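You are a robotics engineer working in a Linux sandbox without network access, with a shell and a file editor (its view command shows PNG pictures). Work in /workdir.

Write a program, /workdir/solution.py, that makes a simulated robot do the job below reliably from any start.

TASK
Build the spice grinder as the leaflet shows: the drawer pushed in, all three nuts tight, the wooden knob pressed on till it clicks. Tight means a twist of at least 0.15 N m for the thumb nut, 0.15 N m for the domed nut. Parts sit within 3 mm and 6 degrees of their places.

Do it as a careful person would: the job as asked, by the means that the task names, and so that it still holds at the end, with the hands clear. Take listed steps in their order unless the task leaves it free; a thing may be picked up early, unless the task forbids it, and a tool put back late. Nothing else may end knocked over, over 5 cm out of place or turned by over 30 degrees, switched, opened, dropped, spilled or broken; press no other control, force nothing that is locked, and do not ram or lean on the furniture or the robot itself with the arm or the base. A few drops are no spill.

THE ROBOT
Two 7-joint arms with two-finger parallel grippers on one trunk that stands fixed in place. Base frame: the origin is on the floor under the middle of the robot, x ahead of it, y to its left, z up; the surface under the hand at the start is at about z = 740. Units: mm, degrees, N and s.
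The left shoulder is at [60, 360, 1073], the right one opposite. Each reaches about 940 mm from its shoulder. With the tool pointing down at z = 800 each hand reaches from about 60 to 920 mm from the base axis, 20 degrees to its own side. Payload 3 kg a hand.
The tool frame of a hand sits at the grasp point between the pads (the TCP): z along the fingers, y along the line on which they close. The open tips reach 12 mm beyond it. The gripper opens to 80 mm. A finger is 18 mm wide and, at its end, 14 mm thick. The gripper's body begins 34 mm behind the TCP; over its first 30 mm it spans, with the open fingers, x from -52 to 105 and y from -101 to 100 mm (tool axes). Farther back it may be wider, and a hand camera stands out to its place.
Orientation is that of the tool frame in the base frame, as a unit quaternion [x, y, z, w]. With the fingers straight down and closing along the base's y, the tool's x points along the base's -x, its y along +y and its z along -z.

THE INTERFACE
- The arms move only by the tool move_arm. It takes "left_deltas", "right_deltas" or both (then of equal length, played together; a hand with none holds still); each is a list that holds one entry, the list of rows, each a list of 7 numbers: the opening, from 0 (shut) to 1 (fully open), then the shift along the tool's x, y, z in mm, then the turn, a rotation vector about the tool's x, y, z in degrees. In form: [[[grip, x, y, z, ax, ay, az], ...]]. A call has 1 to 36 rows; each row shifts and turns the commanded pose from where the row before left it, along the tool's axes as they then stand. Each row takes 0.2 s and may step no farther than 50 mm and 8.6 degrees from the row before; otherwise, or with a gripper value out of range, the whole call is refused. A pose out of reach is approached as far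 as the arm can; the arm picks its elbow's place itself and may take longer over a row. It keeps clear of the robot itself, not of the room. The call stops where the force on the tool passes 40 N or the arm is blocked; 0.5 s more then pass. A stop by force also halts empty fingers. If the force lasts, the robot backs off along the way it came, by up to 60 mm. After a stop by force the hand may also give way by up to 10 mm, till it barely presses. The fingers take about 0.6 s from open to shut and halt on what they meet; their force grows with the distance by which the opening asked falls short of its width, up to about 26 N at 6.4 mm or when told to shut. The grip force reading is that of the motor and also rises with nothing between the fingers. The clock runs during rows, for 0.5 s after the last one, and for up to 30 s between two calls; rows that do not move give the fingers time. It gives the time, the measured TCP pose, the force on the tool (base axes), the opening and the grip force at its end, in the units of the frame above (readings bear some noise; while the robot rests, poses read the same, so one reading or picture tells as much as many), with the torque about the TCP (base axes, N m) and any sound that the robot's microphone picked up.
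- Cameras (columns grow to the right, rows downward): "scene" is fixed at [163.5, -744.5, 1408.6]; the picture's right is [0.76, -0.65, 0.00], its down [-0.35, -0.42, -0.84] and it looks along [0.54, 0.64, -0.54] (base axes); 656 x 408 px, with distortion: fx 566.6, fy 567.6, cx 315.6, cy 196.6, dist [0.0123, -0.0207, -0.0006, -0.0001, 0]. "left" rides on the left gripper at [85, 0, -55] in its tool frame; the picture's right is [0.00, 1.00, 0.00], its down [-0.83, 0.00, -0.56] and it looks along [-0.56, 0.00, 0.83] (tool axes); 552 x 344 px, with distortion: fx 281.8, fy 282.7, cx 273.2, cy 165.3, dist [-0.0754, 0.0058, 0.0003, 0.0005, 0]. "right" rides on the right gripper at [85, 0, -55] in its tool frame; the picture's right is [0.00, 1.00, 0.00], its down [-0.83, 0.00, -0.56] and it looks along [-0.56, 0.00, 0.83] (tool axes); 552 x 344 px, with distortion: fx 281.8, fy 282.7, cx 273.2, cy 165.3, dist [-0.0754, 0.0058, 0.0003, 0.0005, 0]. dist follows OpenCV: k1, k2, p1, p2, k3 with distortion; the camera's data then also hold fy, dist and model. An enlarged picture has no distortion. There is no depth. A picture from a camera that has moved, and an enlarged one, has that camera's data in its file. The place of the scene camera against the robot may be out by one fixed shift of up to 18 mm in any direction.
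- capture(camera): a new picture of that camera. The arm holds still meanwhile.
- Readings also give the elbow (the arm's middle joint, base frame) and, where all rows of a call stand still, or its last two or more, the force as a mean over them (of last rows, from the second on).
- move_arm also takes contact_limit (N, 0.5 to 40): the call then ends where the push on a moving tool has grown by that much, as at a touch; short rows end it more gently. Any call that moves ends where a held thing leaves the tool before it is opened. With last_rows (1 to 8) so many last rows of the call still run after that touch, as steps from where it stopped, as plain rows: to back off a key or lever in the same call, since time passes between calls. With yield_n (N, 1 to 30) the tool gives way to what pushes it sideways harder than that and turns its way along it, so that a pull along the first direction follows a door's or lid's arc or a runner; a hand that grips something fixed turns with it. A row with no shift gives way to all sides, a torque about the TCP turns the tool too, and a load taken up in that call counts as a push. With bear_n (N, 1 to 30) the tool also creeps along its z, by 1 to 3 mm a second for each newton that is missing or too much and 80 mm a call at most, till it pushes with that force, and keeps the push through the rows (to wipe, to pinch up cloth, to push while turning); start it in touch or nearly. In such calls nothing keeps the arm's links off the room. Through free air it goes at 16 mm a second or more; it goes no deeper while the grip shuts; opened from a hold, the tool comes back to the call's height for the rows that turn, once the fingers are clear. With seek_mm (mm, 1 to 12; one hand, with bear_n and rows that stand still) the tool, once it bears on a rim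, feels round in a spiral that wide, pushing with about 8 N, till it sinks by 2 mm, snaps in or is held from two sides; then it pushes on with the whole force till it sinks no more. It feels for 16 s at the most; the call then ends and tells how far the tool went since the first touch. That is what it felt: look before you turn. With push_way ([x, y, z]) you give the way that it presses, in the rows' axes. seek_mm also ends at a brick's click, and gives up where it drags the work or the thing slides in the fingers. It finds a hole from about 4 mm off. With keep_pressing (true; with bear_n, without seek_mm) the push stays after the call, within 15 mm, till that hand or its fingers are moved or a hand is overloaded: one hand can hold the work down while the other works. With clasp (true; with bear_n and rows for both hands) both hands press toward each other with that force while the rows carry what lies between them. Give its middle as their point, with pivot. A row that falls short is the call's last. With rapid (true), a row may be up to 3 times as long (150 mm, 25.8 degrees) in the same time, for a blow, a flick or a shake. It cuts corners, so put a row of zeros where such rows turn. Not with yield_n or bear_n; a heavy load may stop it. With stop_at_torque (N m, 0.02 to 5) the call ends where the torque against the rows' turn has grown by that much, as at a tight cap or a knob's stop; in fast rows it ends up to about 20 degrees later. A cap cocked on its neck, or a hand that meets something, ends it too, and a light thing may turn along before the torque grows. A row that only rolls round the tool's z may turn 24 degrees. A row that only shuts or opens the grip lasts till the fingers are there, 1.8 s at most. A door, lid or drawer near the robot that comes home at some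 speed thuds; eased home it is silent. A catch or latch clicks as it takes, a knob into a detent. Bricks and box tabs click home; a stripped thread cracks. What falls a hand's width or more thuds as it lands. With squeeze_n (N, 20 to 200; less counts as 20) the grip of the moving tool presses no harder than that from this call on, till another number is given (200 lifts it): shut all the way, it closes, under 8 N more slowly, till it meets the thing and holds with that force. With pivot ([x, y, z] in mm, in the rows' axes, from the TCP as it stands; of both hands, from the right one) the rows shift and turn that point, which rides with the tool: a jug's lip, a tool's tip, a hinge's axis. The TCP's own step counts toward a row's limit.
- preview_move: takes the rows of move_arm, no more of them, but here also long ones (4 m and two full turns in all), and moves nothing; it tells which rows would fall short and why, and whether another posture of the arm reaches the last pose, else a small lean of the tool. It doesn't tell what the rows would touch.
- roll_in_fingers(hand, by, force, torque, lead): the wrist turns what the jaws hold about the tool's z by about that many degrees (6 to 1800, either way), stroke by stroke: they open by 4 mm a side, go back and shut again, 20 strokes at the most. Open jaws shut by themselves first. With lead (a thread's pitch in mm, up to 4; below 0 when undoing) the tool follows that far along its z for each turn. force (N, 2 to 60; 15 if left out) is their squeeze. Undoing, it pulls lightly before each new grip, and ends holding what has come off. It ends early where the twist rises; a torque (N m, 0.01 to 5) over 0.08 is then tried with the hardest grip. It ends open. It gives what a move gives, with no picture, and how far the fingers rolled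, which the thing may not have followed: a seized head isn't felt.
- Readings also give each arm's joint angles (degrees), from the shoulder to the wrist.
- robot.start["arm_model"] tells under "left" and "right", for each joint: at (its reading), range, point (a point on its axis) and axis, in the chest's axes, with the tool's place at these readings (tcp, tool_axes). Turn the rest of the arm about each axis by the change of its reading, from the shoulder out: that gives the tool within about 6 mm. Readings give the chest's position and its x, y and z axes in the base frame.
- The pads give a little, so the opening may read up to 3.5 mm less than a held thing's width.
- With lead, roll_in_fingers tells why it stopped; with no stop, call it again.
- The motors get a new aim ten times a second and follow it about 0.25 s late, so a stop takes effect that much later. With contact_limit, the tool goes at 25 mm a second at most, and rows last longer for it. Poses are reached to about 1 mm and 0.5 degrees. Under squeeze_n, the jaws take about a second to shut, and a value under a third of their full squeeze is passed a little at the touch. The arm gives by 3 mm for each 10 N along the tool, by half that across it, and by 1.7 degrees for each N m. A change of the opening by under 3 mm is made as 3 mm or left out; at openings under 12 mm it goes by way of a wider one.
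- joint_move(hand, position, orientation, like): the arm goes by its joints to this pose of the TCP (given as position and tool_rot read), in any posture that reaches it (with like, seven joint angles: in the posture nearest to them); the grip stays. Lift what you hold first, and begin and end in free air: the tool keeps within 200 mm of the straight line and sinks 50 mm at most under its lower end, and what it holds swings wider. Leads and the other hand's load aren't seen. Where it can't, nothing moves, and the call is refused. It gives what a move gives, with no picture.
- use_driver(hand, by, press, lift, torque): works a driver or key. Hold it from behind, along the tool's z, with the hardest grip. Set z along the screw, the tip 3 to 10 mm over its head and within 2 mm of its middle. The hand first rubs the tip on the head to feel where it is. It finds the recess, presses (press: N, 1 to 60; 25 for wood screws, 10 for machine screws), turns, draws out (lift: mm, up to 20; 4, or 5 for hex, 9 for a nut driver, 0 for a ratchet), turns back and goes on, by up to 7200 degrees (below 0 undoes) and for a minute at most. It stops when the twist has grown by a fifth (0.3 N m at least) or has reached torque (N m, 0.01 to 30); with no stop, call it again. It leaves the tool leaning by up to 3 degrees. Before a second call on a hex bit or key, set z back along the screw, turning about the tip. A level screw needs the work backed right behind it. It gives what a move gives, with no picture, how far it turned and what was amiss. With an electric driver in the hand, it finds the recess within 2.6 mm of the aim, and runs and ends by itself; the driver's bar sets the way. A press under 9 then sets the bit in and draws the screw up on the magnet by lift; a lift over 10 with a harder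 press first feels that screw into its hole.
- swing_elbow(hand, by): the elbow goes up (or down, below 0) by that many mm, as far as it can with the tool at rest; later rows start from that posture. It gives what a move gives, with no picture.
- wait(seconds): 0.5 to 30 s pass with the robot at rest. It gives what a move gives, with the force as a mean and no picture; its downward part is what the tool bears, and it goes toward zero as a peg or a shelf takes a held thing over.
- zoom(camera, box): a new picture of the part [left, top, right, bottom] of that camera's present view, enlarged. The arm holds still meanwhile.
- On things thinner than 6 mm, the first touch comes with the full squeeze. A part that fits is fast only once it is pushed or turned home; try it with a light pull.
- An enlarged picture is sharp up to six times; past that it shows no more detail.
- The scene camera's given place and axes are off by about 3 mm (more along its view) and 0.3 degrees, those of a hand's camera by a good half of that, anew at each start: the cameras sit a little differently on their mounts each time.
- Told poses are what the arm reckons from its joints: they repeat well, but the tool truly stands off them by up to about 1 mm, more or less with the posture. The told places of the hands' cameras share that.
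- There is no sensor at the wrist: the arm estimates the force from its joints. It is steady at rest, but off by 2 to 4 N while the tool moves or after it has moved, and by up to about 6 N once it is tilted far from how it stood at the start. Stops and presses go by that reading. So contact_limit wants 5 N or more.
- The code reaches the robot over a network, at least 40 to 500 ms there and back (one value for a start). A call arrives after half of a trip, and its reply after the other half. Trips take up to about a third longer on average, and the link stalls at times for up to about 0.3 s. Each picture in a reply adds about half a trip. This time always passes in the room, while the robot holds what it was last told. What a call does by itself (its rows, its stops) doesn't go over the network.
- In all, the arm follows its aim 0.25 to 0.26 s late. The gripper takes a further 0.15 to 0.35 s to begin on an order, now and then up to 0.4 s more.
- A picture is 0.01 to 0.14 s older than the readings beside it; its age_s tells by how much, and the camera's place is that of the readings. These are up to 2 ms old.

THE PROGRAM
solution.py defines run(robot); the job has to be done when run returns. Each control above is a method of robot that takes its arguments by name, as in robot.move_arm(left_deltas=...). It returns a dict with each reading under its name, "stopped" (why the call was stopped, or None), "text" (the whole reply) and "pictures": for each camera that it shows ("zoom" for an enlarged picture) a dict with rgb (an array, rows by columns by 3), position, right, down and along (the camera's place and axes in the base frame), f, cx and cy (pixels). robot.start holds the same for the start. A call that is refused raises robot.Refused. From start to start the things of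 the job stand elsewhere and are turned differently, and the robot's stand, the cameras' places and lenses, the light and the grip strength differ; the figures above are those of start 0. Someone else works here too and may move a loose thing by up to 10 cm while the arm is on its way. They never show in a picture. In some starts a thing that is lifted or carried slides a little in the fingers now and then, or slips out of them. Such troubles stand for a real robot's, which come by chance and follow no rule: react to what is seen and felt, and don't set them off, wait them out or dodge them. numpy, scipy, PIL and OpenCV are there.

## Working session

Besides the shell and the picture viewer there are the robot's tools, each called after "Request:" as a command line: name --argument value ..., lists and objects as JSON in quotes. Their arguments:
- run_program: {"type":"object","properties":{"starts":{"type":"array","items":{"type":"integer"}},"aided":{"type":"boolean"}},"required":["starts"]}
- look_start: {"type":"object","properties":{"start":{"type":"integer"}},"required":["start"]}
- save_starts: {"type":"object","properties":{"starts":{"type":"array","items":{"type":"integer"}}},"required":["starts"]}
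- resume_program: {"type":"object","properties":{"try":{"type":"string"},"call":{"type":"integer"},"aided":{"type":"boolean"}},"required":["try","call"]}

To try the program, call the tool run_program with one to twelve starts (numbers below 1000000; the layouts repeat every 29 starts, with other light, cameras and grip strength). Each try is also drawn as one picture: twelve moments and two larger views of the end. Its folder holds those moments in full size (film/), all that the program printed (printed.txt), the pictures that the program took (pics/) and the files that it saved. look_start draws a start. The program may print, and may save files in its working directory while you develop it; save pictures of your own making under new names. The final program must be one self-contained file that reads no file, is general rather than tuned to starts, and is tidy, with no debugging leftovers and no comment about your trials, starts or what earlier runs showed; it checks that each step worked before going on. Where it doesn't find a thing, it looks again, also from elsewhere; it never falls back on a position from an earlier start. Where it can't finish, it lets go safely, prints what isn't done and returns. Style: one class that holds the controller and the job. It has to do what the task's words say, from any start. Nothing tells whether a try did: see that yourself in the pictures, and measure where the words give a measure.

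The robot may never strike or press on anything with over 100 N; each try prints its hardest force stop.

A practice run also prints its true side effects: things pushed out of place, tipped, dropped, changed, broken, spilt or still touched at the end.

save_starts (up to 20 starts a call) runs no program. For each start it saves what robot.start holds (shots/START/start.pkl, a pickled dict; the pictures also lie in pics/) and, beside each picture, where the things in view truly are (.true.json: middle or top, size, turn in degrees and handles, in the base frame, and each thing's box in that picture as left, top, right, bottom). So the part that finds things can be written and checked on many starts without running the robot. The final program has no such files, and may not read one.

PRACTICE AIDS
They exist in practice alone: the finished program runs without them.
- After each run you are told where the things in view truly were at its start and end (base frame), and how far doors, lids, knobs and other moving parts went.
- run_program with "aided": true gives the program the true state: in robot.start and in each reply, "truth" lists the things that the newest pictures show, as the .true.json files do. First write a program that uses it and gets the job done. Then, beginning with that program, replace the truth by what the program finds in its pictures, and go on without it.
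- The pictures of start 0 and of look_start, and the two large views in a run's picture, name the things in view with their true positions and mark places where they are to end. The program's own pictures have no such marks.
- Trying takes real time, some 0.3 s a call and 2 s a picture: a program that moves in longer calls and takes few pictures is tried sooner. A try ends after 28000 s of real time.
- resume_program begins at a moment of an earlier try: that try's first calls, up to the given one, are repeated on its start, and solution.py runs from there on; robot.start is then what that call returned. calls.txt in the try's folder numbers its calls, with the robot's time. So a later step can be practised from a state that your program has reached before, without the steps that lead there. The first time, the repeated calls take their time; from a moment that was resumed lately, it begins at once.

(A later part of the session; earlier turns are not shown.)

```bash
cd /workdir && cat src/50_arm* src/60_robot* | head -c 29000
```

```text
# ---------------------------------------------------------------- reach and paths

# The arm avoids swinging its elbow, which is the third joint's work.
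EASE = np.array([1, 1, 0.25, 1, 1, 1, 1])


def arm_model(start, hand):
    """The joints of an arm, in the base frame."""
    told, chest = start["arm_model"][hand], shift(*start["chest position"])
    chest[:3, :3] = np.transpose(start["chest axes"])
    tool = shift(*told["tcp"])
    tool[:3, :3] = np.transpose(told["tool_axes"])
    return dict(at=np.array(told["at"], float), range=np.array(told["range"], float),
                point=carry(chest, told["point"]), axis=np.array(told["axis"]) @ chest[:3, :3].T,
                tool=chest @ tool)


def arm_posture(arm, joints):
    """Tool rotations and positions, and the joints' points and axes, for rows of angles."""
    rotation, offset = np.tile(np.eye(3), (len(joints), 1, 1)), np.zeros((len(joints), 3))
    points, axes = [], []
    for point, axis, change in zip(arm["point"], arm["axis"], (joints - arm["at"]).T):
        points.append(rotation @ point + offset)
        axes.append(rotation @ axis)
        rotation = rotation @ Rotation.from_rotvec(np.outer(change, axis), degrees=True).as_matrix()
        offset = points[-1] - rotation @ point
    position = rotation @ arm["tool"][:3, 3] + offset
    return rotation @ arm["tool"][:3, :3], position, np.array(points), np.array(axes)


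def forearm_clearance(arm, joints, points):
    """For rows of joint angles, how far the forearm keeps from the points and the table."""
    _, _, places, axes = arm_posture(arm, joints)
    elbow, wrist = places[3], places[4]
    balls = np.array([wrist + share * (elbow - wrist) + side * 65 * axes[5]
                      for share in (0, 0.15, 0.3, 0.5, 0.7) for side in (-1, 0, 1)])
    gaps = cKDTree(points[points[:, 2] > TABLE_Z + 30]).query(balls, distance_upper_bound=100)[0]
    return np.minimum(gaps, balls[..., 2] - TABLE_Z).min(axis=0) - 62


def solve_arm(arm, poses):
    """Joint angles for tool poses with the elbow up, and the room left to the joints' ends."""
    poses = np.array(poses)
    joints, busy = np.tile(arm["at"], (len(poses), 1)), np.arange(len(poses))
    low, high = arm["range"].T.copy()
    low[3], low[4], high[4] = 36.0, -135.0, 135.0
    for count in range(30):
        rotation, position, points, axes = arm_posture(arm, joints[busy])
        jacobian = np.dstack([np.cross(axes, position - points) / 300, axes]).transpose(1, 2, 0)
        twist = Rotation.from_matrix(poses[busy, :3, :3] @ rotation.transpose(0, 2, 1)).as_rotvec()
        if count < 2:
            joints[:, 6] += np.degrees(np.sum(twist * jacobian[:, 3:, 6], axis=1))
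            continue
        error = np.hstack([(poses[busy, :3, 3] - position) / 300, twist])
        off = norm(error, axis=1) > 0.004
        busy, error, jacobian = busy[off], error[off], jacobian[off] * EASE
        if not len(busy):
            break
        normal = jacobian.transpose(0, 2, 1) @ jacobian + 0.003 * np.eye(7)
        step = np.degrees(np.linalg.solve(normal, jacobian.transpose(0, 2, 1) @ error[..., None]))
        joints[busy] += EASE * step[..., 0] / np.maximum(1, np.abs(step).max(axis=1) / 20)
        joints[:, :6] = np.clip(joints[:, :6], low[:6], high[:6])
    middle = (low[6] + high[6]) / 2
    joints[:, 6] = middle + wrap(joints[:, 6] - middle)
    room = np.minimum(joints - low, high - joints).min(axis=1)
    room[busy] = -1.0
    return joints, room


def wrist_sense(arm):
    """Whether the last joint's reading rises (1) or falls (-1) as the tool turns about its z."""
    return np.sign(arm["axis"][6] @ arm["tool"][:3, 2])


def heading_of(pose):
    return yaw_of(pose @ DOWN)


def heading_and_lean(pose):
    heading = heading_of(pose)
    return heading, rotation_of(inv(turn(z=heading) @ DOWN) @ pose)


def between(start, end, step=45.0, long_way=False, via=()):
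    """Poses from after start to end: straight on, turning about the vertical and leaning."""
    (heading, lean), (last_heading, last_lean) = heading_and_lean(start), heading_and_lean(end)
    swing = wrap(last_heading - heading)
    swing -= 360 * np.sign(swing) * long_way
    corners = np.array([start[:3, 3], *via, end[:3, 3]])
    gone = np.r_[0, np.cumsum(norm(np.diff(corners, axis=0), axis=1) + 1e-6)]
    count = int(max(gone[-1] / step, (abs(swing) + norm(last_lean - lean)) / 8)) + 1
    shares = np.arange(1, count + 1) / count
    poses = np.tile(np.eye(4), (count, 1, 1))
    poses[:, :3, 3] = np.transpose([np.interp(shares * gone[-1], gone, axis) for axis in corners.T])
    poses[:, :3, :3] = (Rotation.from_rotvec(np.outer(heading + shares * swing, UP), degrees=True)
                        * Rotation.from_matrix(DOWN[:3, :3])
                        * Rotation.from_rotvec(lean + np.outer(shares, last_lean - lean), degrees=True)
                        ).as_matrix()
    return list(poses)


def at_height(pose, height):
    return raised(pose, height - pose[2, 3])


def map_cells(points):
    cells = np.rint((points[..., :2] - GRID[0, 0]) / CELL).astype(int)
    return tuple(np.moveaxis(np.clip(cells, 0, np.array(GRID.shape[:2]) - 1), -1, 0))


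def height_map(points, margin):
    """For each grid cell, the height that clears the table and all points by a margin."""
    heights = np.full(GRID.shape[:2], TABLE_Z + 5, np.float32)
    np.maximum.at(heights, map_cells(points), points[:, 2])
    size = 2 * round((margin + 5) / CELL) + 1
    return cv2.dilate(heights, cv2.getStructuringElement(cv2.MORPH_ELLIPSE, (size, size))) + margin


def clear_heights(heights, shape, poses):
    """For each tool pose, the height at which the points of a shape pass over a map."""
    poses = np.array(poses)
    points = shape @ poses[:, :3, :3].transpose(0, 2, 1) + poses[:, None, :3, 3] * (1, 1, 0)
    return (heights[map_cells(points)] - points[..., 2]).max(axis=1)


def table_path(start, end, step, angle):
    """Poses on the table from after start to end."""
    way, swing = end[:2, 3] - start[:2, 3], wrap(yaw_of(end) - yaw_of(start))
    count = int(max(norm(way) / step, abs(swing) / angle)) + 1
    return [shift(*f * way) @ levelled(start) @ turn(z=f * swing) for f in np.arange(1, count + 1) / count]


def swept(solids, distance):
    """The room that a hand's solids take up as it comes in along the tool."""
    return [dict(solid, low=solid["low"] - distance * UP) for solid in solids]


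def within(points, corners, margin):
    """The points that lie in the box round some corners."""
    for axis, low, high in zip((2, 1, 0), corners.min(axis=0)[::-1], corners.max(axis=0)[::-1]):
        points = points[(points[:, axis] > low - margin) & (points[:, axis] < high + margin)]
    return points


def clearances(solids, poses, points, enough=16.0):
    """For each tool pose, the least distance between points and solids that ride with it."""
    corners, frames = corners_of(solids), [inv(solid["frame"]) for solid in solids]
    boxes = [carry(pose, corners) for pose in poses]
    points, least = within(points, np.vstack(boxes), enough), np.full(len(poses), enough)
    for k, (pose, box) in enumerate(zip(poses, boxes)):
        near = within(carry(inv(pose), within(points, box, enough)), corners, enough)
        for solid, frame in zip(solids, frames) if len(near) else ():
            least[k] = min(least[k], distance_to(solid, carry(frame, near)).min())
    return least


def lowest(solids, poses):
    """For each pose, the height over the table of the lowest corner of solids."""
    rows = np.array(poses)[:, 2]
    return (rows[:, :3] @ corners_of(solids).T).min(axis=1) + rows[:, 3] - TABLE_Z

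# ---------------------------------------------------------------- the robot and the job

CAMERA_MOUNT = shift(85, 0, -55) @ turn(y=-34.21) @ turn(z=90)
STANDBY = {"left": shift(450, 520, 1160) @ DOWN, "right": shift(450, -520, 1160) @ DOWN}
# Rounds of looks over the table: x, lean, y of the left hand, y of the right hand.
SURVEYS = (
    ((480, 20, 380, -60), (690, 0, 380, -60), (690, 0, 120, -330), (480, 20, 120, -330)),
    ((420, 15, 20, -450), (740, 10, 220, -250), (740, 10, 480, -150), (420, 15, 480, 20)),
)
SEARCH_ORDER = ("leaflet", "case", "drawer", "hopper", "bridge", "rest", "crank", "ring", "knob",
                "collar", "bushing", "first thumb nut", "second thumb nut", "domed nut", "shaft")
# In the case's frame: room to work round it, to slide it, and to bring the drawer.
CASE_ROOM = block(None, 110, 102, (-5, 300))
SLIDING_ROOM = block(None, 88, 80, (-5, 300))
DRAWER_ROOM = (block(None, (-58, 80), (-222, 0), (11, 300)),
               block(None, (-115, 160), (-290, 0), (70, 300)))
# The fingers that stop the crank straddle its far end; that hand lies below the other one.
CRANK_FORK = shift(THROW + 1, 0, -3) @ turn(z=180) @ DOWN @ turn(y=-75)
UNDER_CRANK = list(itertools.product((66, 77, 88, 99), (-8, 8), range(-135, 0, 12)))
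HIGH = TABLE_Z + 235
FARTHEST = 980
SURROUNDINGS = list(itertools.product((-18, 18), (-18, 18), (-25, 8)))
# The way of the drawer's leading corner into the case: shifts from its seat, and the drawer's turn.
DRAWER_ENTRY = ((-3, -110, 2, 5), (-3, -102, 2, 5), (-3, -100, 0, 5), (-3, -94, 0, 5),
                (1.6, -94, 0, 5), (1.6, -94, 0, 2.5), (1.6, -94, 0, 0), (0.5, -86, 0, 0))
PECKS = ((0, 0), (1.5, 0), (-1.5, 0), (0, 1.3), (0, -1.3), (3, 0), (-3, 0))


class GrinderBuilder:
    """Drives both arms and builds the grinder. A step that fails raises RuntimeError."""

    def __init__(self, robot):
        self.robot = robot
        self.reading = dict(robot.start)
        self.arms = {hand: arm_model(robot.start, hand) for hand in HANDS}
        self.opening = dict.fromkeys(HANDS, 80.0)
        self.lens = {}
        self.camera_fix = {}
        self.table_colour = {}
        self.loose = {}
        self.fitted = {}
        self.load = None
        self.clicked = False
        self.flats = 0.0
        self.wanted = None
        self.approach = None
        self.mishaps = []

    # ------------------------------------------------------------ moving

    def call(self, control, **arguments):
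        reply = getattr(self.robot, control)(**arguments)
        self.reading.update(reply)
        self.clicked |= bool(re.search("heard:.*(snap|click)", reply["text"]))
        return reply

    def tool(self, hand):
        pose = shift(*self.reading[hand + "_position"])
        pose[:3, :3] = Rotation.from_quat(self.reading[hand + "_tool_rot"]).as_matrix()
        return pose

    def gap(self, hand):
        return self.reading[hand + "_finger_gap"]

    def rows(self, hand, poses):
        steps = [inv(a) @ b for a, b in zip([self.tool(hand)] + poses, poses)]
        return [[self.opening[hand] / 80, *map(float, step[:3, 3]), *map(float, rotation_of(step))]
                for step in steps]

    def follow(self, hand, poses, **options):
        """Move through poses; tells whether the hand got there without a stop."""
        while poses:
            poses = between(self.tool(hand), poses[0], 48)[:-1] + poses
            chunk, poses = poses[:36], poses[36:]
            reply = self.call("move_arm", **{hand + "_deltas": [self.rows(hand, chunk)]}, **options)
            if self.carried(hand) and not self.opening[hand]:
                self.check_grip(reply["stopped"])
            allowed = 4 if "out of reach" in reply["text"] else np.inf if options else 12
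            if reply["stopped"] or norm((self.tool(hand) - chunk[-1])[:3, 3]) > allowed:
                return False
        return True

    def move(self, hand, pose, step=40.0, **options):
        return self.follow(hand, between(self.tool(hand), pose, step), **options)

    def stay(self, hand, rows=1, **options):
        return self.follow(hand, [self.tool(hand)] * rows, **options)

    def set_opening(self, hand, opening):
        self.opening[hand] = float(opening)
        self.stay(hand)

    def settle(self, hand, pose):
        """Repeat a short move until the measured pose is the one asked for."""
        for _ in range(4):
            error = inv(self.tool(hand)) @ pose
            if max(norm(error[:2, 3]), abs(error[2, 3]) / 2, norm(rotation_of(error))) < 0.55:
                break
            if not self.move(hand, pose):
                raise RuntimeError(f"the {hand} hand does not get where it should")

    def withdraw(self, hand, distance):
        self.move(hand, self.tool(hand) @ shift(z=-distance), step=15)

    # ------------------------------------------------------------ where things are

    def pose_of(self, name):
        if self.load and self.load["name"] == name:
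            return self.tool(self.load["hand"]) @ inv(self.load["grasp"])
        return self.pose_of("case") @ self.fitted[name] if name in self.fitted else self.loose[name]

    def names(self, *without):
        return [name for name in [*self.loose, *self.fitted] if name not in without]

    def body(self, name):
        """A thing's solids in its own frame; the case's include what has been fitted to it."""
        parts = self.fitted.items() if name == "case" else ()
        return SOLIDS[name] + [s for part, pose in parts for s in placed(SOLIDS[part], pose)]

    def solids(self, *without):
        return [s for name in self.names(*without) for s in placed(SOLIDS[name], self.pose_of(name))]

    def points(self, *without):
        """Points to keep clear of. No hand gets under the fitted crank, as hands come from above."""
        points = [carry(self.pose_of(name), cloud(name)) for name in self.names(*without)]
        if "crank" in self.fitted and "crank" not in without:
            points.append(carry(self.pose_of("crank"), UNDER_CRANK))
        return np.vstack(points)

    def obstacles(self):
        return self.points(self.load and self.load["name"]) if self.loose else np.zeros((0, 3))

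    def carried(self, hand):
        """The solids of what a hand holds, in its tool frame."""
        if self.load and self.load["hand"] == hand:
            return placed(SOLIDS[self.load["name"]], inv(self.load["grasp"]))
        return []

    # ------------------------------------------------------------ paths

    def courses(self, hand, goal, floor, margin):
        """Ways over the table to above the goal, the best first. A load is kept low."""
        start, load = self.tool(hand), self.carried(hand)
        solids = PALM + finger_solids(self.gap(hand) if load else 80)
        shape = np.vstack([surface_points(s, 14) for s in solids] + [surface_points(s, 6) for s in load])
        heights = height_map(self.obstacles(), margin)
        first, last = at_height(start, 0), at_height(goal, 0)
        vias = [[(560, np.clip((start[1, 3] + goal[1, 3]) / 2, -350, 350), 0)], []]
        if load:
            vias += [[carry(turn(z=angle), (radius, 0, 0)) + place[:3, 3]] for angle in range(0, 360, 45)
                     for radius, place in ((150, last), (170, (first + last) / 2))]
        else:
            floor = max(floor, min(start[2, 3], goal[2, 3]))
        options = []
        for via, long_way in itertools.product(vias, (False, True)):
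            poses = [first] + between(first, last, 20 if load else 30, long_way, via)
            needed = np.maximum(clear_heights(heights, shape, poses), floor)
            needed = ndimage.maximum_filter1d(needed, 3)
            needed = ndimage.grey_closing(needed, 5) if load else np.minimum(
                np.maximum.accumulate(needed), np.maximum.accumulate(needed[::-1])[::-1])
            risk = len(poses) + (needed - needed.min()).sum() / 30 + 99 * long_way
            if load:
                places = np.array(poses)[:, :3, 3]
                over_case = np.abs(carry(inv(self.loose["case"]), places)[:, :2]).max(axis=1) < 75
                near_edge = (places[:, 0] < 390) | (np.abs(places[:, 1]) > 480)
                risk += 6 * np.count_nonzero(over_case | near_edge)
            options.append((risk, [at_height(pose, z) for pose, z in zip(poses, needed)]))
        return [course for _, course in sorted(options, key=lambda option: option[0])]

    def route(self, hand, goal, floor):
        """A path up, across and down to the goal that is in reach and clear of things."""
        start, load, points = self.tool(hand), self.carried(hand), self.obstacles()
        closing = PALM + finger_solids(self.gap(hand) if load else self.opening[hand])
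        for margin in (14, 4):
            for extra, course in itertools.product((0, 40, 90), self.courses(hand, goal, floor, margin)):
                stops = [raised(pose, extra) for pose in course]
                stops[0] = at_height(start, max(start[2, 3], stops[0][2, 3]))
                stops[-1] = at_height(goal, max(goal[2, 3], stops[-1][2, 3]))
                legs = [between(a, b, 25 if load else 45) for a, b in zip([start] + stops, stops + [goal])
                        if not np.allclose(a, b, atol=0.01)]
                path = [pose for leg in legs for pose in leg] or [goal]
                joints, room = solve_arm(self.arms[hand], path)
                away = [norm(pose[:2, 3] - start[:2, 3]) > 1 for pose in path[:-1]] + [True]
                if (room[away].min() > 1 and np.abs(np.diff(joints, axis=0)).max(initial=0) < 60
                        and forearm_clearance(self.arms[hand], joints[away], points).min() > 0
                        and clearances(closing, between(stops[-1], goal, 15), points).min() > 1):
                    return path
        raise RuntimeError(f"there is no free path for the {hand} hand")

    def travel(self, hand, goal, floor=HIGH):
        if not self.follow(hand, self.route(hand, goal, floor)):
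            raise RuntimeError(f"the {hand} hand was stopped on its way")

    def contorted(self, hand):
        """Whether an arm has drifted far from the posture that the plans reckon with."""
        joints = solve_arm(self.arms[hand], [self.tool(hand)])[0]
        elbow = arm_posture(self.arms[hand], joints)[2][3, 0]
        return (norm(elbow - self.reading[hand + "_elbow"]) > 110
                or np.abs(joints[0] - self.reading[hand + "_joint angles"]).max() > 80)

    def stand_by(self, *hands):
        """Take hands out of the way, and give their arms their easy posture back."""
        for hand in hands:
            pose = STANDBY[hand]
            if norm(self.tool(hand)[:3, 3] - pose[:3, 3]) > 20:
                self.travel(hand, pose)
            if self.contorted(hand):
                self.straighten(hand)

    def escape(self, hand):
        """Bring back a hand that has no ordinary way left: up and in, then by its joints."""
        for inward in (0, 40, 80):
            tool = self.tool(hand)
            if tool[2, 3] < HIGH + 60:
                home = (self.arms[hand]["point"][0] - tool[:3, 3]) * (1, 1, 0)
                self.move(hand, shift(*inward * home / norm(home)) @ at_height(tool, HIGH + 90), step=20)
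        place, points = self.tool(hand)[:3, 3], self.obstacles()
        near = points[norm(points[:, :2] - place[:2], axis=1) < 300]
        if place[2] > min(HIGH + 30, near[:, 2].max(initial=TABLE_Z + 40) + 90):
            self.straighten(hand)

    def straighten(self, hand):
        pose = STANDBY[hand]
        self.call("joint_move", hand=hand, position=pose[:3, 3].tolist(),
                  orientation=Rotation.from_matrix(pose[:3, :3]).as_quat().tolist(),
                  like=solve_arm(self.arms[hand], [pose])[0][0].tolist())

    def make_way(self, hand, *idle):
        """Get ready to work with one hand."""
        self.stand_by(*[other for other in idle if other != hand])
        if self.contorted(hand):
            self.stand_by(hand)

    def strain(self, hand, poses, opening, points, twist=0):
        """How awkward each tool pose is to get into along the tool; infinite where it can't be."""
        poses, fingers, costs = np.array(poses), finger_solids(opening), np.full(len(poses), np.inf)
        good = np.flatnonzero((lowest(fingers, poses) > 0.8) & (lowest(PALM, poses) > 3.5))
        if len(good):
            changes = [np.eye(4), shift(z=-45)] + [turn(z=twist * k / 2) for k in (-2, -1, 1, 2) if twist]
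            joints, room = solve_arm(self.arms[hand], np.vstack([poses[good] @ change for change in changes]))
            room = room.reshape(-1, len(good)).min(axis=0)
            good, joints, room = good[room > 4], joints[:len(good)][room > 4], room[room > 4]
        if len(good):
            poses = poses[good]
            bulk = np.min([clearances(swept(PALM, 45), poses, points), lowest(PALM, poses),
                           forearm_clearance(self.arms[hand], joints, points)], axis=0)
            tips = clearances(swept(fingers, 45), poses, points)
            cost = (np.maximum(0, 15 - bulk) ** 2 / 12 + np.maximum(0, 8 - tips) ** 2 / 6
                    + np.maximum(0, 25 - room) / 3 + [abs(heading_of(p)) / 90 for p in poses])
            for failed in [pose for owner, pose in self.mishaps if owner == hand]:
                apart = norm((poses - failed)[:, :3] @ ((50, 0), (0, 0), (0, -50), (1, 1)), axis=(1, 2))
                cost += np.maximum(0, 15 - apart / 3)
            costs[good] = np.where((bulk > 3.5) & (tips > 1.0), cost, np.inf)
        return costs

    def takers(self, name, ways):
        """The (cost, hand, hold) in which a part can be taken, roughly from the easiest on."""
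        pose, points = self.pose_of(name), self.points(name)
        step = 2 if is_tipped(pose) else 4
        for level in sorted({way["cost"] // step for way in ways}):
            options = []
            for hand, side in zip(HANDS, (pose[1, 3], -pose[1, 3])):
                for opening in {way["opening"] for way in ways} if side > -190 else ():
                    alike = [w for w in ways if (w["opening"], w["cost"] // step) == (opening, level)]
                    costs = self.strain(hand, [pose @ w["taken"] for w in alike], opening, points) if alike else ()
                    options += [(cost + way["cost"] - min(side, 100) / 40, hand, way)
                                for cost, way in zip(costs, alike) if cost < np.inf]
            yield level * step, sorted(options, key=lambda option: option[0])[:16]

    def plan(self, name, goals, purpose):
        """The best hand, hold and goal for taking a part to one of the goals, or None."""
        if not goals or self.covered(name):
            return None
        pose, points = self.pose_of(name), self.points(name)
        known, twist = {}, 50 * ((name, purpose) == ("crank", "fit"))
        changes = [np.eye(4)] + [shift(x=85)] * ((name, purpose) == ("drawer", "fit"))
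        best, choice, least = np.inf, None, min(extra for _, extra in goals)
        for level, options in self.takers(name, holds(name, pose, purpose)):
            for cost, hand, way in options:
                if cost + least + 1 >= best:
                    break
                targets = [goal @ way["grasp"] for goal, _ in goals]
                drops = np.clip(1.5 - lowest(finger_solids(0), targets), 0, 6) * is_tipped(pose)
                targets = [raised(target, drop) for target, drop in zip(targets, drops)]
                keys = [(hand, *np.round(target[:3], 2).flat) for target in targets]
                fresh = [k for k, key in enumerate(keys) if key not in known]
                if fresh:
                    costs = sum(self.strain(hand, [targets[k] @ change for k in fresh],
                                            way["width"] + 9, points, twist) for change in changes)
                    known.update(zip([keys[k] for k in fresh], costs))
                for (goal, extra), key, target, drop in zip(goals, keys, targets, drops):
                    swing = abs(wrap(heading_of(target) - heading_of(pose @ way["taken"])))
                    total = cost + extra + known[key] + swing / 120 + drop
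                    if total < best:
                        best, choice = total, (hand, way, goal)
            if best < level + least + 6:
                break
        return choice

    # ------------------------------------------------------------ seeing

    def view_of(self, hand, picture):
        camera = shift(*picture["position"])
        axes = np.transpose([picture["right"], picture["down"], picture["along"]])
        camera[:3, :3] = Rotation.from_matrix(axes).as_matrix()
        tool = self.tool(hand)
        return dict(rgb=np.ascontiguousarray(picture["rgb"], np.uint8), told=inv(tool) @ camera,
                    camera=tool @ self.camera_fix.get(hand, CAMERA_MOUNT), tool=tool, hand=hand,
                    fx=picture["f"], fy=picture.get("fy", picture["f"]), cx=picture["cx"],
                    cy=picture["cy"], dist=picture.get("dist", [0.0] * 5),
                    table=self.table_colour.get(hand),
                    hands=placed(finger_solids(self.gap(hand)), tool))

    def look(self, hand, around=None):
        """A view from a hand's camera; enlarged round some points, if they are given."""
        if around is None:
            self.lens[hand] = self.call("capture", camera=hand)["pictures"][hand]
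            return self.view_of(hand, self.lens[hand])
        whole = self.view_of(hand, self.lens[hand])
        size = np.array(whole["rgb"].shape[1::-1])
        pixels = np.clip(project(whole, around)[0], 0, size)
        half = size / 2 * np.clip(((np.ptp(pixels, axis=0) + 36) / size).max(), 1 / 5, 1)
        middle = np.clip((pixels.min(axis=0) + pixels.max(axis=0)) / 2, half, size - half)
        box = [int(value) for value in (*(middle - half), *(middle + half))]
        return self.view_of(hand, self.call("zoom", camera=hand, box=box)["pictures"]["zoom"])

    def look_at(self, hand, name):
        return self.look(hand, carry(self.pose_of(name), cloud(name)))

    def calibrate(self, views):
        """Find how each camera truly sits, from the open fingers in its views."""
        for hand in HANDS:
            own = [view for view in views if view["hand"] == hand]
            in_tool = [dict(view, camera=CAMERA_MOUNT, hands=[]) for view in own]
            offset, found = fit_pose(OPEN_PADS, np.eye(4), in_tool, [], (3, 3, 3, 0.01, 0.01, 0.01), 9)
            if found < 0.4:
                raise RuntimeError(f"the {hand} camera does not show its fingers")
            self.camera_fix[hand], self.table_colour[hand] = inv(offset) @ CAMERA_MOUNT, table_colour(own)
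            for view in own:
                view.update(camera=view["tool"] @ self.camera_fix[hand], table=self.table_colour[hand])

    def sweep(self, stations):
        """Views of the table from both hands."""
        views = []
        for number, (x, lean, *sides) in enumerate(stations):
            goals = {hand: shift(x, y, 1020) @ DOWN @ turn(y=lean) for hand, y in zip(HANDS, sides)}
            if number == 0:
                for hand in sorted(HANDS, key=lambda h: -abs(goals[h][1, 3])):
                    self.travel(hand, goals[hand], floor=1020)
            else:
                rows = {hand: self.rows(hand, between(self.tool(hand), goals[hand])) for hand in HANDS}
                count = max(map(len, rows.values())) + 1
                self.call("move_arm", **{
                    hand + "_deltas": [own + [own[0][:1] + [0.0] * 6] * (count - len(own))]
                    for hand, own in rows.items()})
            for hand in HANDS:
                views.append(self.look(hand))
                views[-1]["hands"] += placed(self.carried(hand), self.tool(hand))
        return views

    def match(self, name, pose, views, known):
        """A thing's pose refined from a guess, and how well the views bear it out."""
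        solids, spread = self.body(name), (3, 3, 1, 0.5, 0.5, 10 if is_tipped(pose) else 4)
        if name == "crank":
            spread = (3, 3, 3, 3, 3, 4)
        pose, edges = fit_pose(solids, pose, views, known, spread, 8)
        colours = colour_share(solids, pose, views, known)
        return grounded(name, pose), (2 * edges + colours) * (min(edges, colours) > 0.27)

    def search(self, name, views, known, wall, ways):
        """Poses in separate places on the table where a thing seems to lie, the likeliest first."""
        allowed = GRID[..., 0] < (wall - 70 if name == "leaflet" else min(wall - 20, FARTHEST))
        layer, options, poses = layer_maker(views, known), [], []
        for lie, yaws in ways:
            for score, guess in candidates(layer, self.body(name), lie, yaws, allowed, 3):
                pose, likeness = self.match(name, guess, views, known) if score > 0.27 else (None, 0)
                options += [(score + likeness, pose)] if likeness else []
        for _, pose in sorted(options, key=lambda option: -option[0]):
            if all(norm((pose - other)[:2, 3]) > 40 for other in poses):
                poses.append(pose)
        return poses[:3]

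    def inspect(self, name):
        """Look closely from two sides at a part that may lie any way; tells whether it is there."""
        points = carry(self.loose[name], cl
```

```bash
cd /workdir && sed -n '/def inspect/,$p' src/60_robot*
```

```text
    def inspect(self, name):
        """Look closely from two sides at a part that may lie any way; tells whether it is there."""
        points = carry(self.loose[name], cloud(name))
        middle = (points.min(axis=0) + points.max(axis=0)) / 2
        hand, others, views = HANDS[int(middle[1] < 0)], self.solids(name), []
        poses = [shift(*middle[:2], HIGH) @ turn(z=heading) @ DOWN @ shift(x=ahead)
                 for heading in range(-60, 61, 30) for ahead in (40, 150)]
        poses = [pose for pose, room in zip(poses, solve_arm(self.arms[hand], poses)[1])
                 if room > 8 and not hidden(middle[None], (pose @ CAMERA_MOUNT)[:3, 3], others)[0]]
        if not poses:
            return True
        self.make_way(hand, *HANDS)
        for pose in (poses[0], poses[-1]):
            self.travel(hand, pose)
            views.append(self.look(hand, middle + (points - middle) * (1 + 40 / np.ptp(points, axis=0).max())))
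        pose = self.likeliest_lie(name, views, middle) if is_round(name) else self.loose[name]
        for spread in ((3, 3, 1, 1, 1, 4), (1, 1, 2, 5, 5, 2)):
            pose = fit_pose(SOLIDS[name], pose, views, others, spread, 8)[0]
        self.loose[name] = grounded(name, pose)
        return any(self.measure(name, [view], (2, 2, 1, 1, 1, 2), 6) is not None for view in views)

    def review(self, name):
        """Make sure how a part lies; if it is gone from its place, search for it."""
        if not self.inspect(name):
            del self.loose[name]
            self.survey()

    def likeliest_lie(self, name, views, middle):
        """Try every way in which a round part may lie near a place, against each view by itself."""
        solids, others, options = SOLIDS[name], self.solids(name), []
        layer, near = layer_maker(views, others), norm(GRID - middle[:2], axis=-1) < 30
        for lie, yaw in [(lie, yaw) for lie, yaws in lies(name) for yaw in yaws]:
            (_, pose), tally = candidates(layer, solids, lie, [yaw], near, 1)[0], 0.0
            for view in views:
                pose = fit_pose(solids, pose, [view], others, (3, 3, 0.5, 1, 1, 8), 8)[0]
                tally += edge_tally(placed(solids, pose), view, others)
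            options.append((tally, pose))
        return max(options, key=lambda option: option[0])[1]

    def survey(self):
        """Find everything that lies on the table, from further places where need be."""
        missing = [name for name in SEARCH_ORDER if name not in self.fitted
                   and not (self.load and self.load["name"] == name)]
        views, known = [], []
        for stations in SURVEYS:
            any_way = bool(self.loose)
            views += self.sweep(stations)
            if len(self.camera_fix) < len(HANDS):
                self.calibrate(views)
            wall = wall_distance(views)
            for name in [name for name in missing if name in self.loose]:
                guess = grounded(name, self.loose[name])
                pose, likeness = self.match(name, guess, views, self.solids(name, *self.fitted))
                if likeness:
                    self.loose[name] = pose
                    known += placed(self.body(name), pose)
                    missing.remove(name)
            for name in list(missing):
                for pose in self.search(name, views, known, wall, lies(name)[:None if any_way else 1]):
                    self.loose[name] = self.facing(pose, views) if name == "case" else pose
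                    if not (any_way and name in SEATS) or self.inspect(name):
                        known += placed(self.body(name), self.loose[name])
                        missing.remove(name)
                        break
                    del self.loose[name]
            if not missing:
                break
        if "crank" in self.fitted:
            self.find_crank(views)
        if missing and missing == [name for name in SEATS if name not in self.fitted][:1] != ["drawer"]:
            self.search_seat(missing[0])
        elif missing:
            raise RuntimeError("not found: " + ", ".join(missing))

    def facing(self, case, views):
        """The case's pose, turned so that its opening is on the side where it shows dark."""
        if "drawer" in self.fitted:
            return case @ turn(z=180 * (case[:2, 0] @ self.loose["case"][:2, 0] < 0))
        face = np.array([(x, -58.3, z) for x in range(-35, 36, 5) for z in range(20, 52, 5)])
        closed = [dict(solid, holes=()) for solid in placed(SOLIDS["case"], case)]
        for stations in (SURVEYS[1], None):
            darkness = [colour_votes(views, "black", points, closed).sum()
                        - colour_votes(views, "dark wood", points, closed).sum()
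                        for points in (carry(case, face), carry(case @ turn(z=180), face))]
            if abs(darkness[0] - darkness[1]) > 0.4 * len(face) or stations is None:
                return case @ turn(z=180 * np.argmax(darkness))
            views = views + self.sweep(stations)

    def measure(self, name, views, spread, reach, guesses=(), axes=np.eye(4), least=0.33, enough=0.62):
        """The pose of a part near one of the guesses, or None if it is not seen.

        At least a share of its edges must be found; once enough are, further guesses are left untried.
        """
        others, pose, edges = self.solids(name), None, -1.0
        for guess in guesses or [self.pose_of(name)]:
            fit = fit_pose(SOLIDS[name], guess, views, others, spread, reach, axes)
            if fit[1] > edges + 0.02:
                pose, edges = fit
            if edges > enough:
                break
        colours = colour_share(SOLIDS[name], pose, views, others)
        return pose if edges > least and edges + colours > least + 0.37 else None

    def relocate(self, name, view):
        """Measure a part on the table anew; it may lie flat or be propped up."""
        spread = (3, 3, 0.8, 0.3, 0.3, 5 if is_tipped(self.loose[name]) else 2)
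        if name == "crank":
            spread = (3, 3, 2, 4, 4, 2)
        guesses = [shift(x, y) @ self.loose[name] for x, y in itertools.product((0, -8, 8), repeat=2)]
        pose = self.measure(name, [view], spread, 7, guesses, enough=0.5)
        if pose is None:
            raise RuntimeError(f"the {name} is not where it was")
        self.loose[name] = grounded(name, pose)

    def check_grip(self, stopped):
        self.load["stops"] += "passed its limit" in str(stopped)
        if "left the tool" in str(stopped) or self.gap(self.load["hand"]) < self.load["width"] / 2:
            name, self.load = self.load["name"], None
            if name != "case":
                del self.loose[name]
            raise RuntimeError(f"the {name} slipped out of the fingers")

    def check_load(self):
        """Measure how the part lies in the fingers; tells whether it is still held well."""
        hand, name = self.load["hand"], self.load["name"]
        view, tool = self.look_at(hand, name), self.tool(hand)
        guesses = [tool @ shift(z=slide) @ inv(self.load["grasp"]) for slide in (0, 6, 12, -6)]
        pose = self.measure(name, [view], (2, 0.2, 2, 0.7, 4, 0.7), 7, guesses, tool, least=0.41)
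        if pose is not None:
            self.load["grasp"] = inv(pose) @ tool
        return pose is not None and abs(self.gap(hand) - self.load["width"]) < 3
```

```bash
cd /workdir && sed -n 1,400p src/70_job*
```

```text
    def check_neighbours(self, name, view):
        """Stop if something that should show near a part is gone from its place."""
        for other in self.loose:
            if norm(self.loose[other][:2, 3] - self.loose[name][:2, 3]) < 170:
                solids = placed(SOLIDS[other], self.loose[other])
                colour = main_colour(solids)
                points = np.vstack([surface_points(s, 2) for s in solids if s["colour"] == colour])
                votes = colour_votes([view], colour, points, self.solids())
                if len(votes) > 0.15 * len(points) and votes.mean() < 0.15:
                    raise RuntimeError(f"the {other} has been moved")

    # ------------------------------------------------------------ taking and putting down

    def pick(self, name, hand, way):
        self.make_way(hand, *HANDS)
        self.opening[hand] = way["opening"]
        before = self.loose[name] @ way["taken"] @ shift(z=-45)
        self.wanted, self.approach = name, (hand, self.loose[name] @ way["taken"])
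        self.travel(hand, at_height(before, HIGH))
        self.check_neighbours(name, self.look(hand))
        self.travel(hand, before, floor=0)
        self.relocate(name, self.look_at(hand, name))
        grasp = self.loose[name] @ way["taken"]
        self.close_in(hand, grasp)
        self.set_opening(hand, 0)
        if not way["least"] < self.gap(hand) < way["width"] + min(4.0, way["width"] / 2):
            self.set_opening(hand, way["opening"])
            self.withdraw(hand, 45)
            raise RuntimeError(f"the fingers missed the {name}")
        self.load = dict(hand=hand, name=name, grasp=way["grasp"], width=self.gap(hand), stops=0)
        if name != "case":
            self.move(hand, raised(self.tool(hand), 18), step=6)

    def let_go(self):
        """Open the fingers and draw them back; returns where the part was left."""
        hand, name = self.load["hand"], self.load["name"]
        pose = self.pose_of(name)
        self.set_opening(hand, self.gap(hand) + 9)
        self.load, self.loose[name] = None, pose
        self.withdraw(hand, 45)
        return pose

    def put_down(self, goal):
        """Set the part in hand on the table; one that is not upright may roll or topple."""
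        hand, name = self.load["hand"], self.load["name"]
        self.travel(hand, raised(goal, 18) @ self.load["grasp"], floor=0)
        depth = 2 if self.check_load() else 18
        self.settle(hand, raised(goal, 12) @ self.load["grasp"])
        tips = lowest(finger_solids(self.gap(hand) + 9), [goal @ self.load["grasp"]])[0]
        self.move(hand, raised(goal, max(-depth, 0.5 - tips)) @ self.load["grasp"], step=3, contact_limit=6)
        left = self.let_go()
        if tilt_of(goal) < 1:
            self.loose[name] = on_table(*left[:2, 3], yaw_of(left))
        else:
            self.loose[name] = settled(name, goal)
            self.review(name)

    def slide_case(self, goal):
        """The case is too heavy to hang from its rim, so it is drawn over the table."""
        hand = self.load["hand"]
        grasp = self.load["grasp"] = inv(self.loose["case"]) @ self.tool(hand)
        path = [pose @ grasp for pose in [self.loose["case"], *table_path(self.loose["case"], goal, 6, 2.5)]]
        arrived = self.follow(hand, [raised(pose, 5) for pose in path] + [raised(path[-1], 2), path[-1]])
        self.let_go()
        self.check_case(hand, slewed=True)
        if not arrived:
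            raise RuntimeError("the case was held up on its way")

    # ------------------------------------------------------------ thinking ahead

    def kept_free(self, case, lane):
        """The room that is needed to bring the case to a pose, and to work on it there."""
        rooms = placed([CASE_ROOM, *DRAWER_ROOM] if lane else [CASE_ROOM], case)
        return rooms + [room for pose in table_path(self.loose["case"], case, 25, 12)
                        for room in placed([SLIDING_ROOM], pose)]

    def free_places(self, name, case, lying=False):
        """Spots where a part is handy and in no one's way, each as poses with their costs."""
        own, points = cloud(name), self.points(name)
        middle = (own[:, :2].min(axis=0) + own[:, :2].max(axis=0)) / 2
        radius = norm(own[:, :2] - middle, axis=1).max()
        if lying:
            radius = max(radius, np.ptp(own[:, 2]) / 2) + 15
        spots = np.array([(x, y, TABLE_Z + np.ptp(own[:, 2]))
                          for x in range(440, 741, 20) for y in range(-440, 441, 20)])
        gaps = [cKDTree(points[points[:, 2] > TABLE_Z + z, :2]).query(spots[:, :2])[0] - margin
                for z, margin in ((-5, 25), (35, 45))]
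        gaps += [distance_to(room, carry(inv(room["frame"]), spots))
                 for room in self.kept_free(case, "drawer" not in self.fitted)]
        free = np.min(gaps, axis=0) - radius
        costs = (norm(spots - self.pose_of(name)[:3, 3], axis=1) / 80 + np.abs(spots[:, 1]) / 200
                 + np.maximum(0, 35 - free) / 6)
        yaws = (-45, 0, 45, 135, 180, 225)
        if is_round(name) or name == "drawer":
            yaws = range(0, 360, 30) if is_round(name) else range(-135, -44, 30)
        chosen = []
        for k in np.argsort(costs):
            if free[k] > 0 and all(norm(spots[k] - spots[other]) > 60 for other in chosen):
                chosen.append(k)
        return [[(on_table(*spots[k, :2], yaw) @ shift(*-middle), costs[k]) for yaw in yaws]
                for k in chosen]

    def covered(self, name):
        """Whether another part lies on a part; where the crank overlaps one, it is the crank."""
        lifted = raised(self.loose[name], 7)
        points = self.points(name, *self.fitted, "case")
        return name != "crank" and clearances(SOLIDS[name], [lifted], points)[0] < -0.5

    def neighbour(self, name):
        """The nearest small part beside a given one."""
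        own = cKDTree(carry(self.loose[name], cloud(name)))
        gaps = {other: own.query(carry(pose, cloud(other)))[0].min()
                for other, pose in self.loose.items() if other in SEATS and other != name}
        if min(gaps.values(), default=np.inf) > 90:
            raise RuntimeError(f"the {name} is out of reach")
        return min(gaps, key=gaps.get)

    @contextlib.contextmanager
    def imagined(self):
        """Moves that are thought out in here leave the known places as they were."""
        saved = dict(self.loose), dict(self.fitted)
        try:
            yield
        finally:
            self.loose, self.fitted = saved

    def seats(self, name):
        """The poses in the case's frame in which a part may be fitted."""
        if name == "crank":
            return self.crank_seats()
        seat = levelled(self.fitted["crank"] @ shift(THROW, 0, 8)) if name == "knob" else SEATS[name][0]
        if name == "drawer":
            return [seat @ shift(y=-48)]
        return [seat @ turn(z=yaw) for yaw in range(0, 360, 15 if is_round(name) else 180)]

    def plan_fitting(self, name):
        return self.plan(name, [(self.loose["case"] @ seat, 0) for seat in self.seats(name)], "fit")

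    def places_aside(self, name, case):
        return [place for spot in self.free_places(name, case)[:8] for place in spot]

    def places_to_fit_from(self, name, case):
        places = []
        for spot in self.free_places(name, case):
            for group in [spot] if is_round(name) else [[place] for place in spot]:
                with self.imagined():
                    self.loose[name] = group[0][0]
                    places += group if self.plan_fitting(name) else []
            if len(places) >= 5 * len(spot):
                break
        return places

    def places_to_lie(self, name, case, tilts):
        """Places to let a tipped part go at. One that stays tipped is best taken by its top."""
        places = []
        for spot, tilt in itertools.product(self.free_places(name, case, True)[:5], tilts):
            lie = resting(name, tilt)
            rest = tilt_of(settled(name, lie))
            for place, cost in spot:
                top = carry(place, (120, 0, 0)) - case[:3, 3]
                awkward = 5 + rest / 12 + 3 * place[0, 0] + max(0, 230 - norm(top)) / 8
                places.append((place @ lie, cost + abs(tilt - rest) / 4 + awkward * (rest > 1)))
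        return places

    def think_move(self, name, places, case, may_clear=True):
        """Moves that bring a part to one of places(name, case), after what hems it in.

        A tipped part that cannot be stood up there is stood up part way, or else brought nearer.
        """
        moves, pose = [], self.loose[name]
        for _ in range(3 if may_clear else 1):
            choice = self.plan(name, places(name, case), "move")
            for tilts, purpose in ((better_tilts(name, pose), "move"), ([tilt_of(pose)], "fetch")
                                   ) if is_round(name) and is_tipped(pose) else ():
                choice = choice or self.plan(name, self.places_to_lie(name, case, tilts), purpose)
            if choice:
                self.loose[name] = settled(name, choice[2])
                return moves + [(name, *choice)]
            if may_clear:
                moves += self.think_move(self.neighbour(name), self.places_aside, case, False)
        raise RuntimeError(f"the {name} cannot be taken")

    def think_slide(self, station):
        """Moves that bring the case to a station, changing the hold where one won't do."""
        path, moves = [self.loose["case"], *table_path(self.loose["case"], station, 25, 8)], []
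        while len(path) > 1:
            points, options = self.points("case"), []
            for _, takers in self.takers("case", holds("case", path[0], "move")):
                for cost, hand, way in takers:
                    costs = self.strain(hand, [p @ way["taken"] for p in path], way["opening"], points)
                    count = np.argmax(np.append(costs, np.inf))
                    options.append((cost + costs[:count].max(initial=0) - 30 * count, count, hand, way))
            _, count, hand, way = min(options, key=lambda option: option[0], default=[0] * 4)
            if count < 2 or len(moves) > 2:
                raise RuntimeError("the case cannot be brought there")
            path = path[count - 1:]
            self.loose["case"] = path[0]
            moves.append(("case", hand, way, path[0]))
        return moves

    def think_fitting(self, name):
        """The moves that make a part ready to be fitted, and the plan for fitting it."""
        moves = []
        for _ in range(6):
            choice = self.plan_fitting(name)
            if choice:
                return moves, choice
            moves += self.think_move(name, self.places_to_fit_from, self.loose["case"])
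        raise RuntimeError(f"no hold was found for the {name}")

    def carry_out(self, moves):
        """Make moves, up to one whose outcome calls for a new plan."""
        for name, hand, way, goal in moves:
            self.pick(name, hand, way)
            (self.slide_case if name == "case" else self.put_down)(goal)
            if tilt_of(goal) > 1:
                return

    def make_ready(self, name):
        """Bring a part to where it can be fitted from; returns the hand, hold and seat for that."""
        for _ in range(9):
            with self.imagined():
                moves, (hand, way, goal) = self.think_fitting(name)
            if not moves:
                return hand, way, inv(self.loose["case"]) @ goal
            self.carry_out(moves)
        raise RuntimeError(f"the {name} cannot be made ready")

    def take(self, name):
        """Pick a part up in a hold that can fit it; returns the seat that it is to go to."""
        hand, way, seat = self.make_ready(name)
        self.pick(name, hand, way)
        return seat

    def in_the_way(self, case):
        """The things that would hinder bringing the case to a pose, or the work there."""
        names, slack = [], 7 * (case is self.loose["case"])
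        for lane, group in ((False, {"drawer"}), (True, self.loose.keys() - {"case", "drawer"})):
            points = {name: carry(self.loose[name], cloud(name)[::9]) for name in group}
            owners = np.repeat(list(points), [len(own) for own in points.values()])
            points = np.vstack(list(points.values()))
            for room in self.kept_free(case, lane):
                names += owners[inside(room, carry(inv(room["frame"]), points), slack)].tolist()
        return sorted(set(names))

    def stations(self):
        """Poses for the case, handiest first, each with the parts that lie in its way."""
        now = self.loose["case"]
        poses = [on_table(x, y, yaw) for x, y, yaw in itertools.product(
            range(560, 701, 20), range(-80, 101, 20), range(-195, 16, 15))]
        if 550 < now[0, 3] < 710 and abs(now[1, 3]) < 110 and now[1, 0] < 0.4:
            poses.append(now)
        options = []
        for pose in poses:
            names = self.in_the_way(pose)
            if not {"leaflet", "rest"} & set(names):
                cost = (7 * len(names) + 10 * (pose is not now) + norm(pose[:2, 3] - now[:2, 3]) / 80
                        + norm(pose[:2, 3] - (610, 0)) / 20 + abs(wrap(yaw_of(pose) + 90)) / 100
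                        + abs(wrap(yaw_of(pose) - yaw_of(now))) / 60)
                options.append((cost, pose, names))
        tried = []
        for _, pose, names in sorted(options, key=lambda option: option[0]):
            if all(norm((inv(pose) @ other - np.eye(4)) @ (0, 80, 0, 1)) > 35 for other in tried):
                tried.append(pose)
                yield pose, names

    def rehearse(self):
        """Think the building through; returns the first part that could not be fitted."""
        for name, (seat, _) in SEATS.items():
            try:
                self.think_fitting(name)
            except RuntimeError:
                return name
            self.fitted[name] = seat
            del self.loose[name]
        return None

    def think_station(self):
        """Moves that bring the case where the hands can work, and parts where they can get them."""
        for station, first in itertools.islice(self.stations(), 40):
            while len(set(first)) == len(first):
                with self.imagined():
                    try:
                        moves = [move for name in first
                                 for move in self.think_move(name, self.places_aside, station)]
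                        if station is not self.loose["case"]:
                            moves += self.think_slide(station)
                    except RuntimeError:
                        break
                    first.append(self.rehearse())
                if first[-1] is None:
                    return moves
        raise RuntimeError("there is no room to work on the case")

    # ------------------------------------------------------------ the steps

    def station_case(self):
        for _ in range(8):
            moves = self.think_station()
            if not moves:
                return
            self.carry_out(moves)

    def check_case(self, hand, slewed=False):
        """Measure the case from where a hand is, which may have slewed it; returns the view."""
        view, case, grip = self.look(hand), self.loose["case"], shift(*self.tool(hand)[:3, 3])
        guesses = [grip @ turn(z=angle) @ inv(grip) @ on_table(*case[:2, 3], yaw_of(case))
                   for angle in (sorted(range(-18, 19, 3), key=abs) if slewed else (0,))]
        case = self.measure("case", [view], (2, 2, 1, 0.25, 0.25, 1), 6 + 3 * slewed, guesses)
        if case is None:
            raise RuntimeError("the case is not where it was")
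        self.loose["case"] = case
        return view

    def check_hold(self):
        """Stop if the part in hand has shifted; it is then taken to hang lower than it did."""
        if not self.check_load():
            self.load["grasp"] = self.load["grasp"] @ shift(z=-12)
            raise RuntimeError(f"the {self.load['name']} has shifted in the fingers")

    def aim(self, name, seat):
        """Measure the case and the part in hand; returns the pose the part is to reach."""
        hand = self.load["hand"]
        view = self.check_case(hand)
        self.check_hold()
        goal = self.loose["case"] @ seat
        if name in GUIDES:
            guide, point = GUIDES[name]
            if name == "knob" and not self.find_crank([view, self.look_at(hand, guide)]):
                raise RuntimeError("the crank is not seen")
            close = self.look(hand, carry(self.pose_of(guide) @ shift(*point), SURROUNDINGS))
            pose = self.measure(guide, [view, close], (0.4, 0.4, 0.5, 0.3, 0.3, 0.5), 3)
            goal[:2, 3] = carry(self.pose_of(guide) if pose is None else pose, point)[:2]
        return goal

    def bear_down(self, hand, poses, force, **options):
        """Move through poses while pressing straight down."""
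        down = [float(value) for value in -self.tool(hand)[2, :3]]
        self.follow(hand, poses, bear_n=force, push_way=down, **options)

    def lower(self, name, seat, slack):
        """Lower the part in hand on to its seat, until it is no more than slack above it."""
        hand, entry = self.load["hand"], SEATS[name][1] - seat[2, 3]
        top = self.points(*self.loose.keys() - {"case"}, name)[:, 2].max() - TABLE_Z - seat[2, 3]
        goal = self.loose["case"] @ seat
        self.travel(hand, raised(goal, max(top, entry) + 12) @ self.load["grasp"], floor=0)
        if top > entry + 10:
            goal = self.aim(name, seat)
            self.settle(hand, raised(goal, top + 8) @ self.load["grasp"])

        def left():
            return self.pose_of(name)[2, 3] - goal[2, 3]

        def astray():
            return norm(self.pose_of(name)[:2, 3] - goal[:2, 3]) > 4

        # The knob would tip in the fingers if it were dragged about, so it is set down anew.
        for x, y in PECKS if name == "knob" else [(0, 0)] * 3:
            self.move(hand, raised(goal, entry + 8) @ self.load["grasp"], step=10)
            goal = self.aim(name, seat)
            grasp = self.load["grasp"] @ shift(x, y)
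            self.settle(hand, raised(goal, entry + 2.5) @ grasp)
            self.move(hand, raised(goal, -2) @ grasp, step=3, contact_limit=6)
            for options in ({}, dict(seek_mm=4)):
                if left() > slack and name != "knob":
                    self.bear_down(hand, [self.tool(hand)] * 4, 9, **options)
                    self.check_load()
            if left() <= slack and astray():
                self.check_case(hand, slewed=True)
                goal = self.loose["case"] @ seat
            if left() <= slack and not astray():
                return goal
            self.move(hand, raised(self.tool(hand), max(0, entry + 8 - left())), step=5)
        raise RuntimeError(f"the {name} does not go on")

    def find_crank(self, views):
        """Measure the crank on its shaft, where it swings freely and droops until it is clamped."""
        clamped = "domed nut" in self.fitted and self.seated("domed nut", SEATS["domed nut"][0])
        hub = self.loose["case"] @ SEATS["crank"][0] @ turn(z=yaw_of(self.fitted["crank"]))
        droops = [shift(20) @ turn(y=angle) @ shift(-20) for angle in ((2.5, 0) if clamped else (13, 7, 1))]
        arm, others = list(itertools.product(range(25, 97, 3), (-5, 0, 5), (8,))), self.solids("crank")

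        def redness(yaw):
            votes = colour_votes(views, "red", carry(hub @ turn(z=yaw) @ droops[0], arm), others)
            return (votes - 0.4).sum() - abs(yaw) / 10

        from_above = views[0]["tool"][2, 2] < -0.8
        likeliest = max(range(-180, 180, 3), key=redness) if from_above else 0
        guesses = [hub @ turn(z=likeliest + yaw) @ droop
                   for yaw in ((0, -3, 3) if from_above else (0, -3, 3, -6, 6, -9, 9)) for droop in droops]
        spread = (1, 1, 0.7, 0.8, 0.8, 2) if clamped else (0.6, 0.6, 1.5, 1, 1, 2)
        pose = self.measure("crank", views, spread, 7, guesses, least=0.33 if from_above else 0.15)
        if pose is not None:
            self.fitted["crank"] = inv(self.loose["case"]) @ pose
            if "knob" in self.fitted:
                self.fitted["knob"] = self.seats("knob")[0]
        return pose is not None

    def sighted(self, hand, name, slewed=False):
        """Measure the case and a part on it; tells whether the part was seen."""
```

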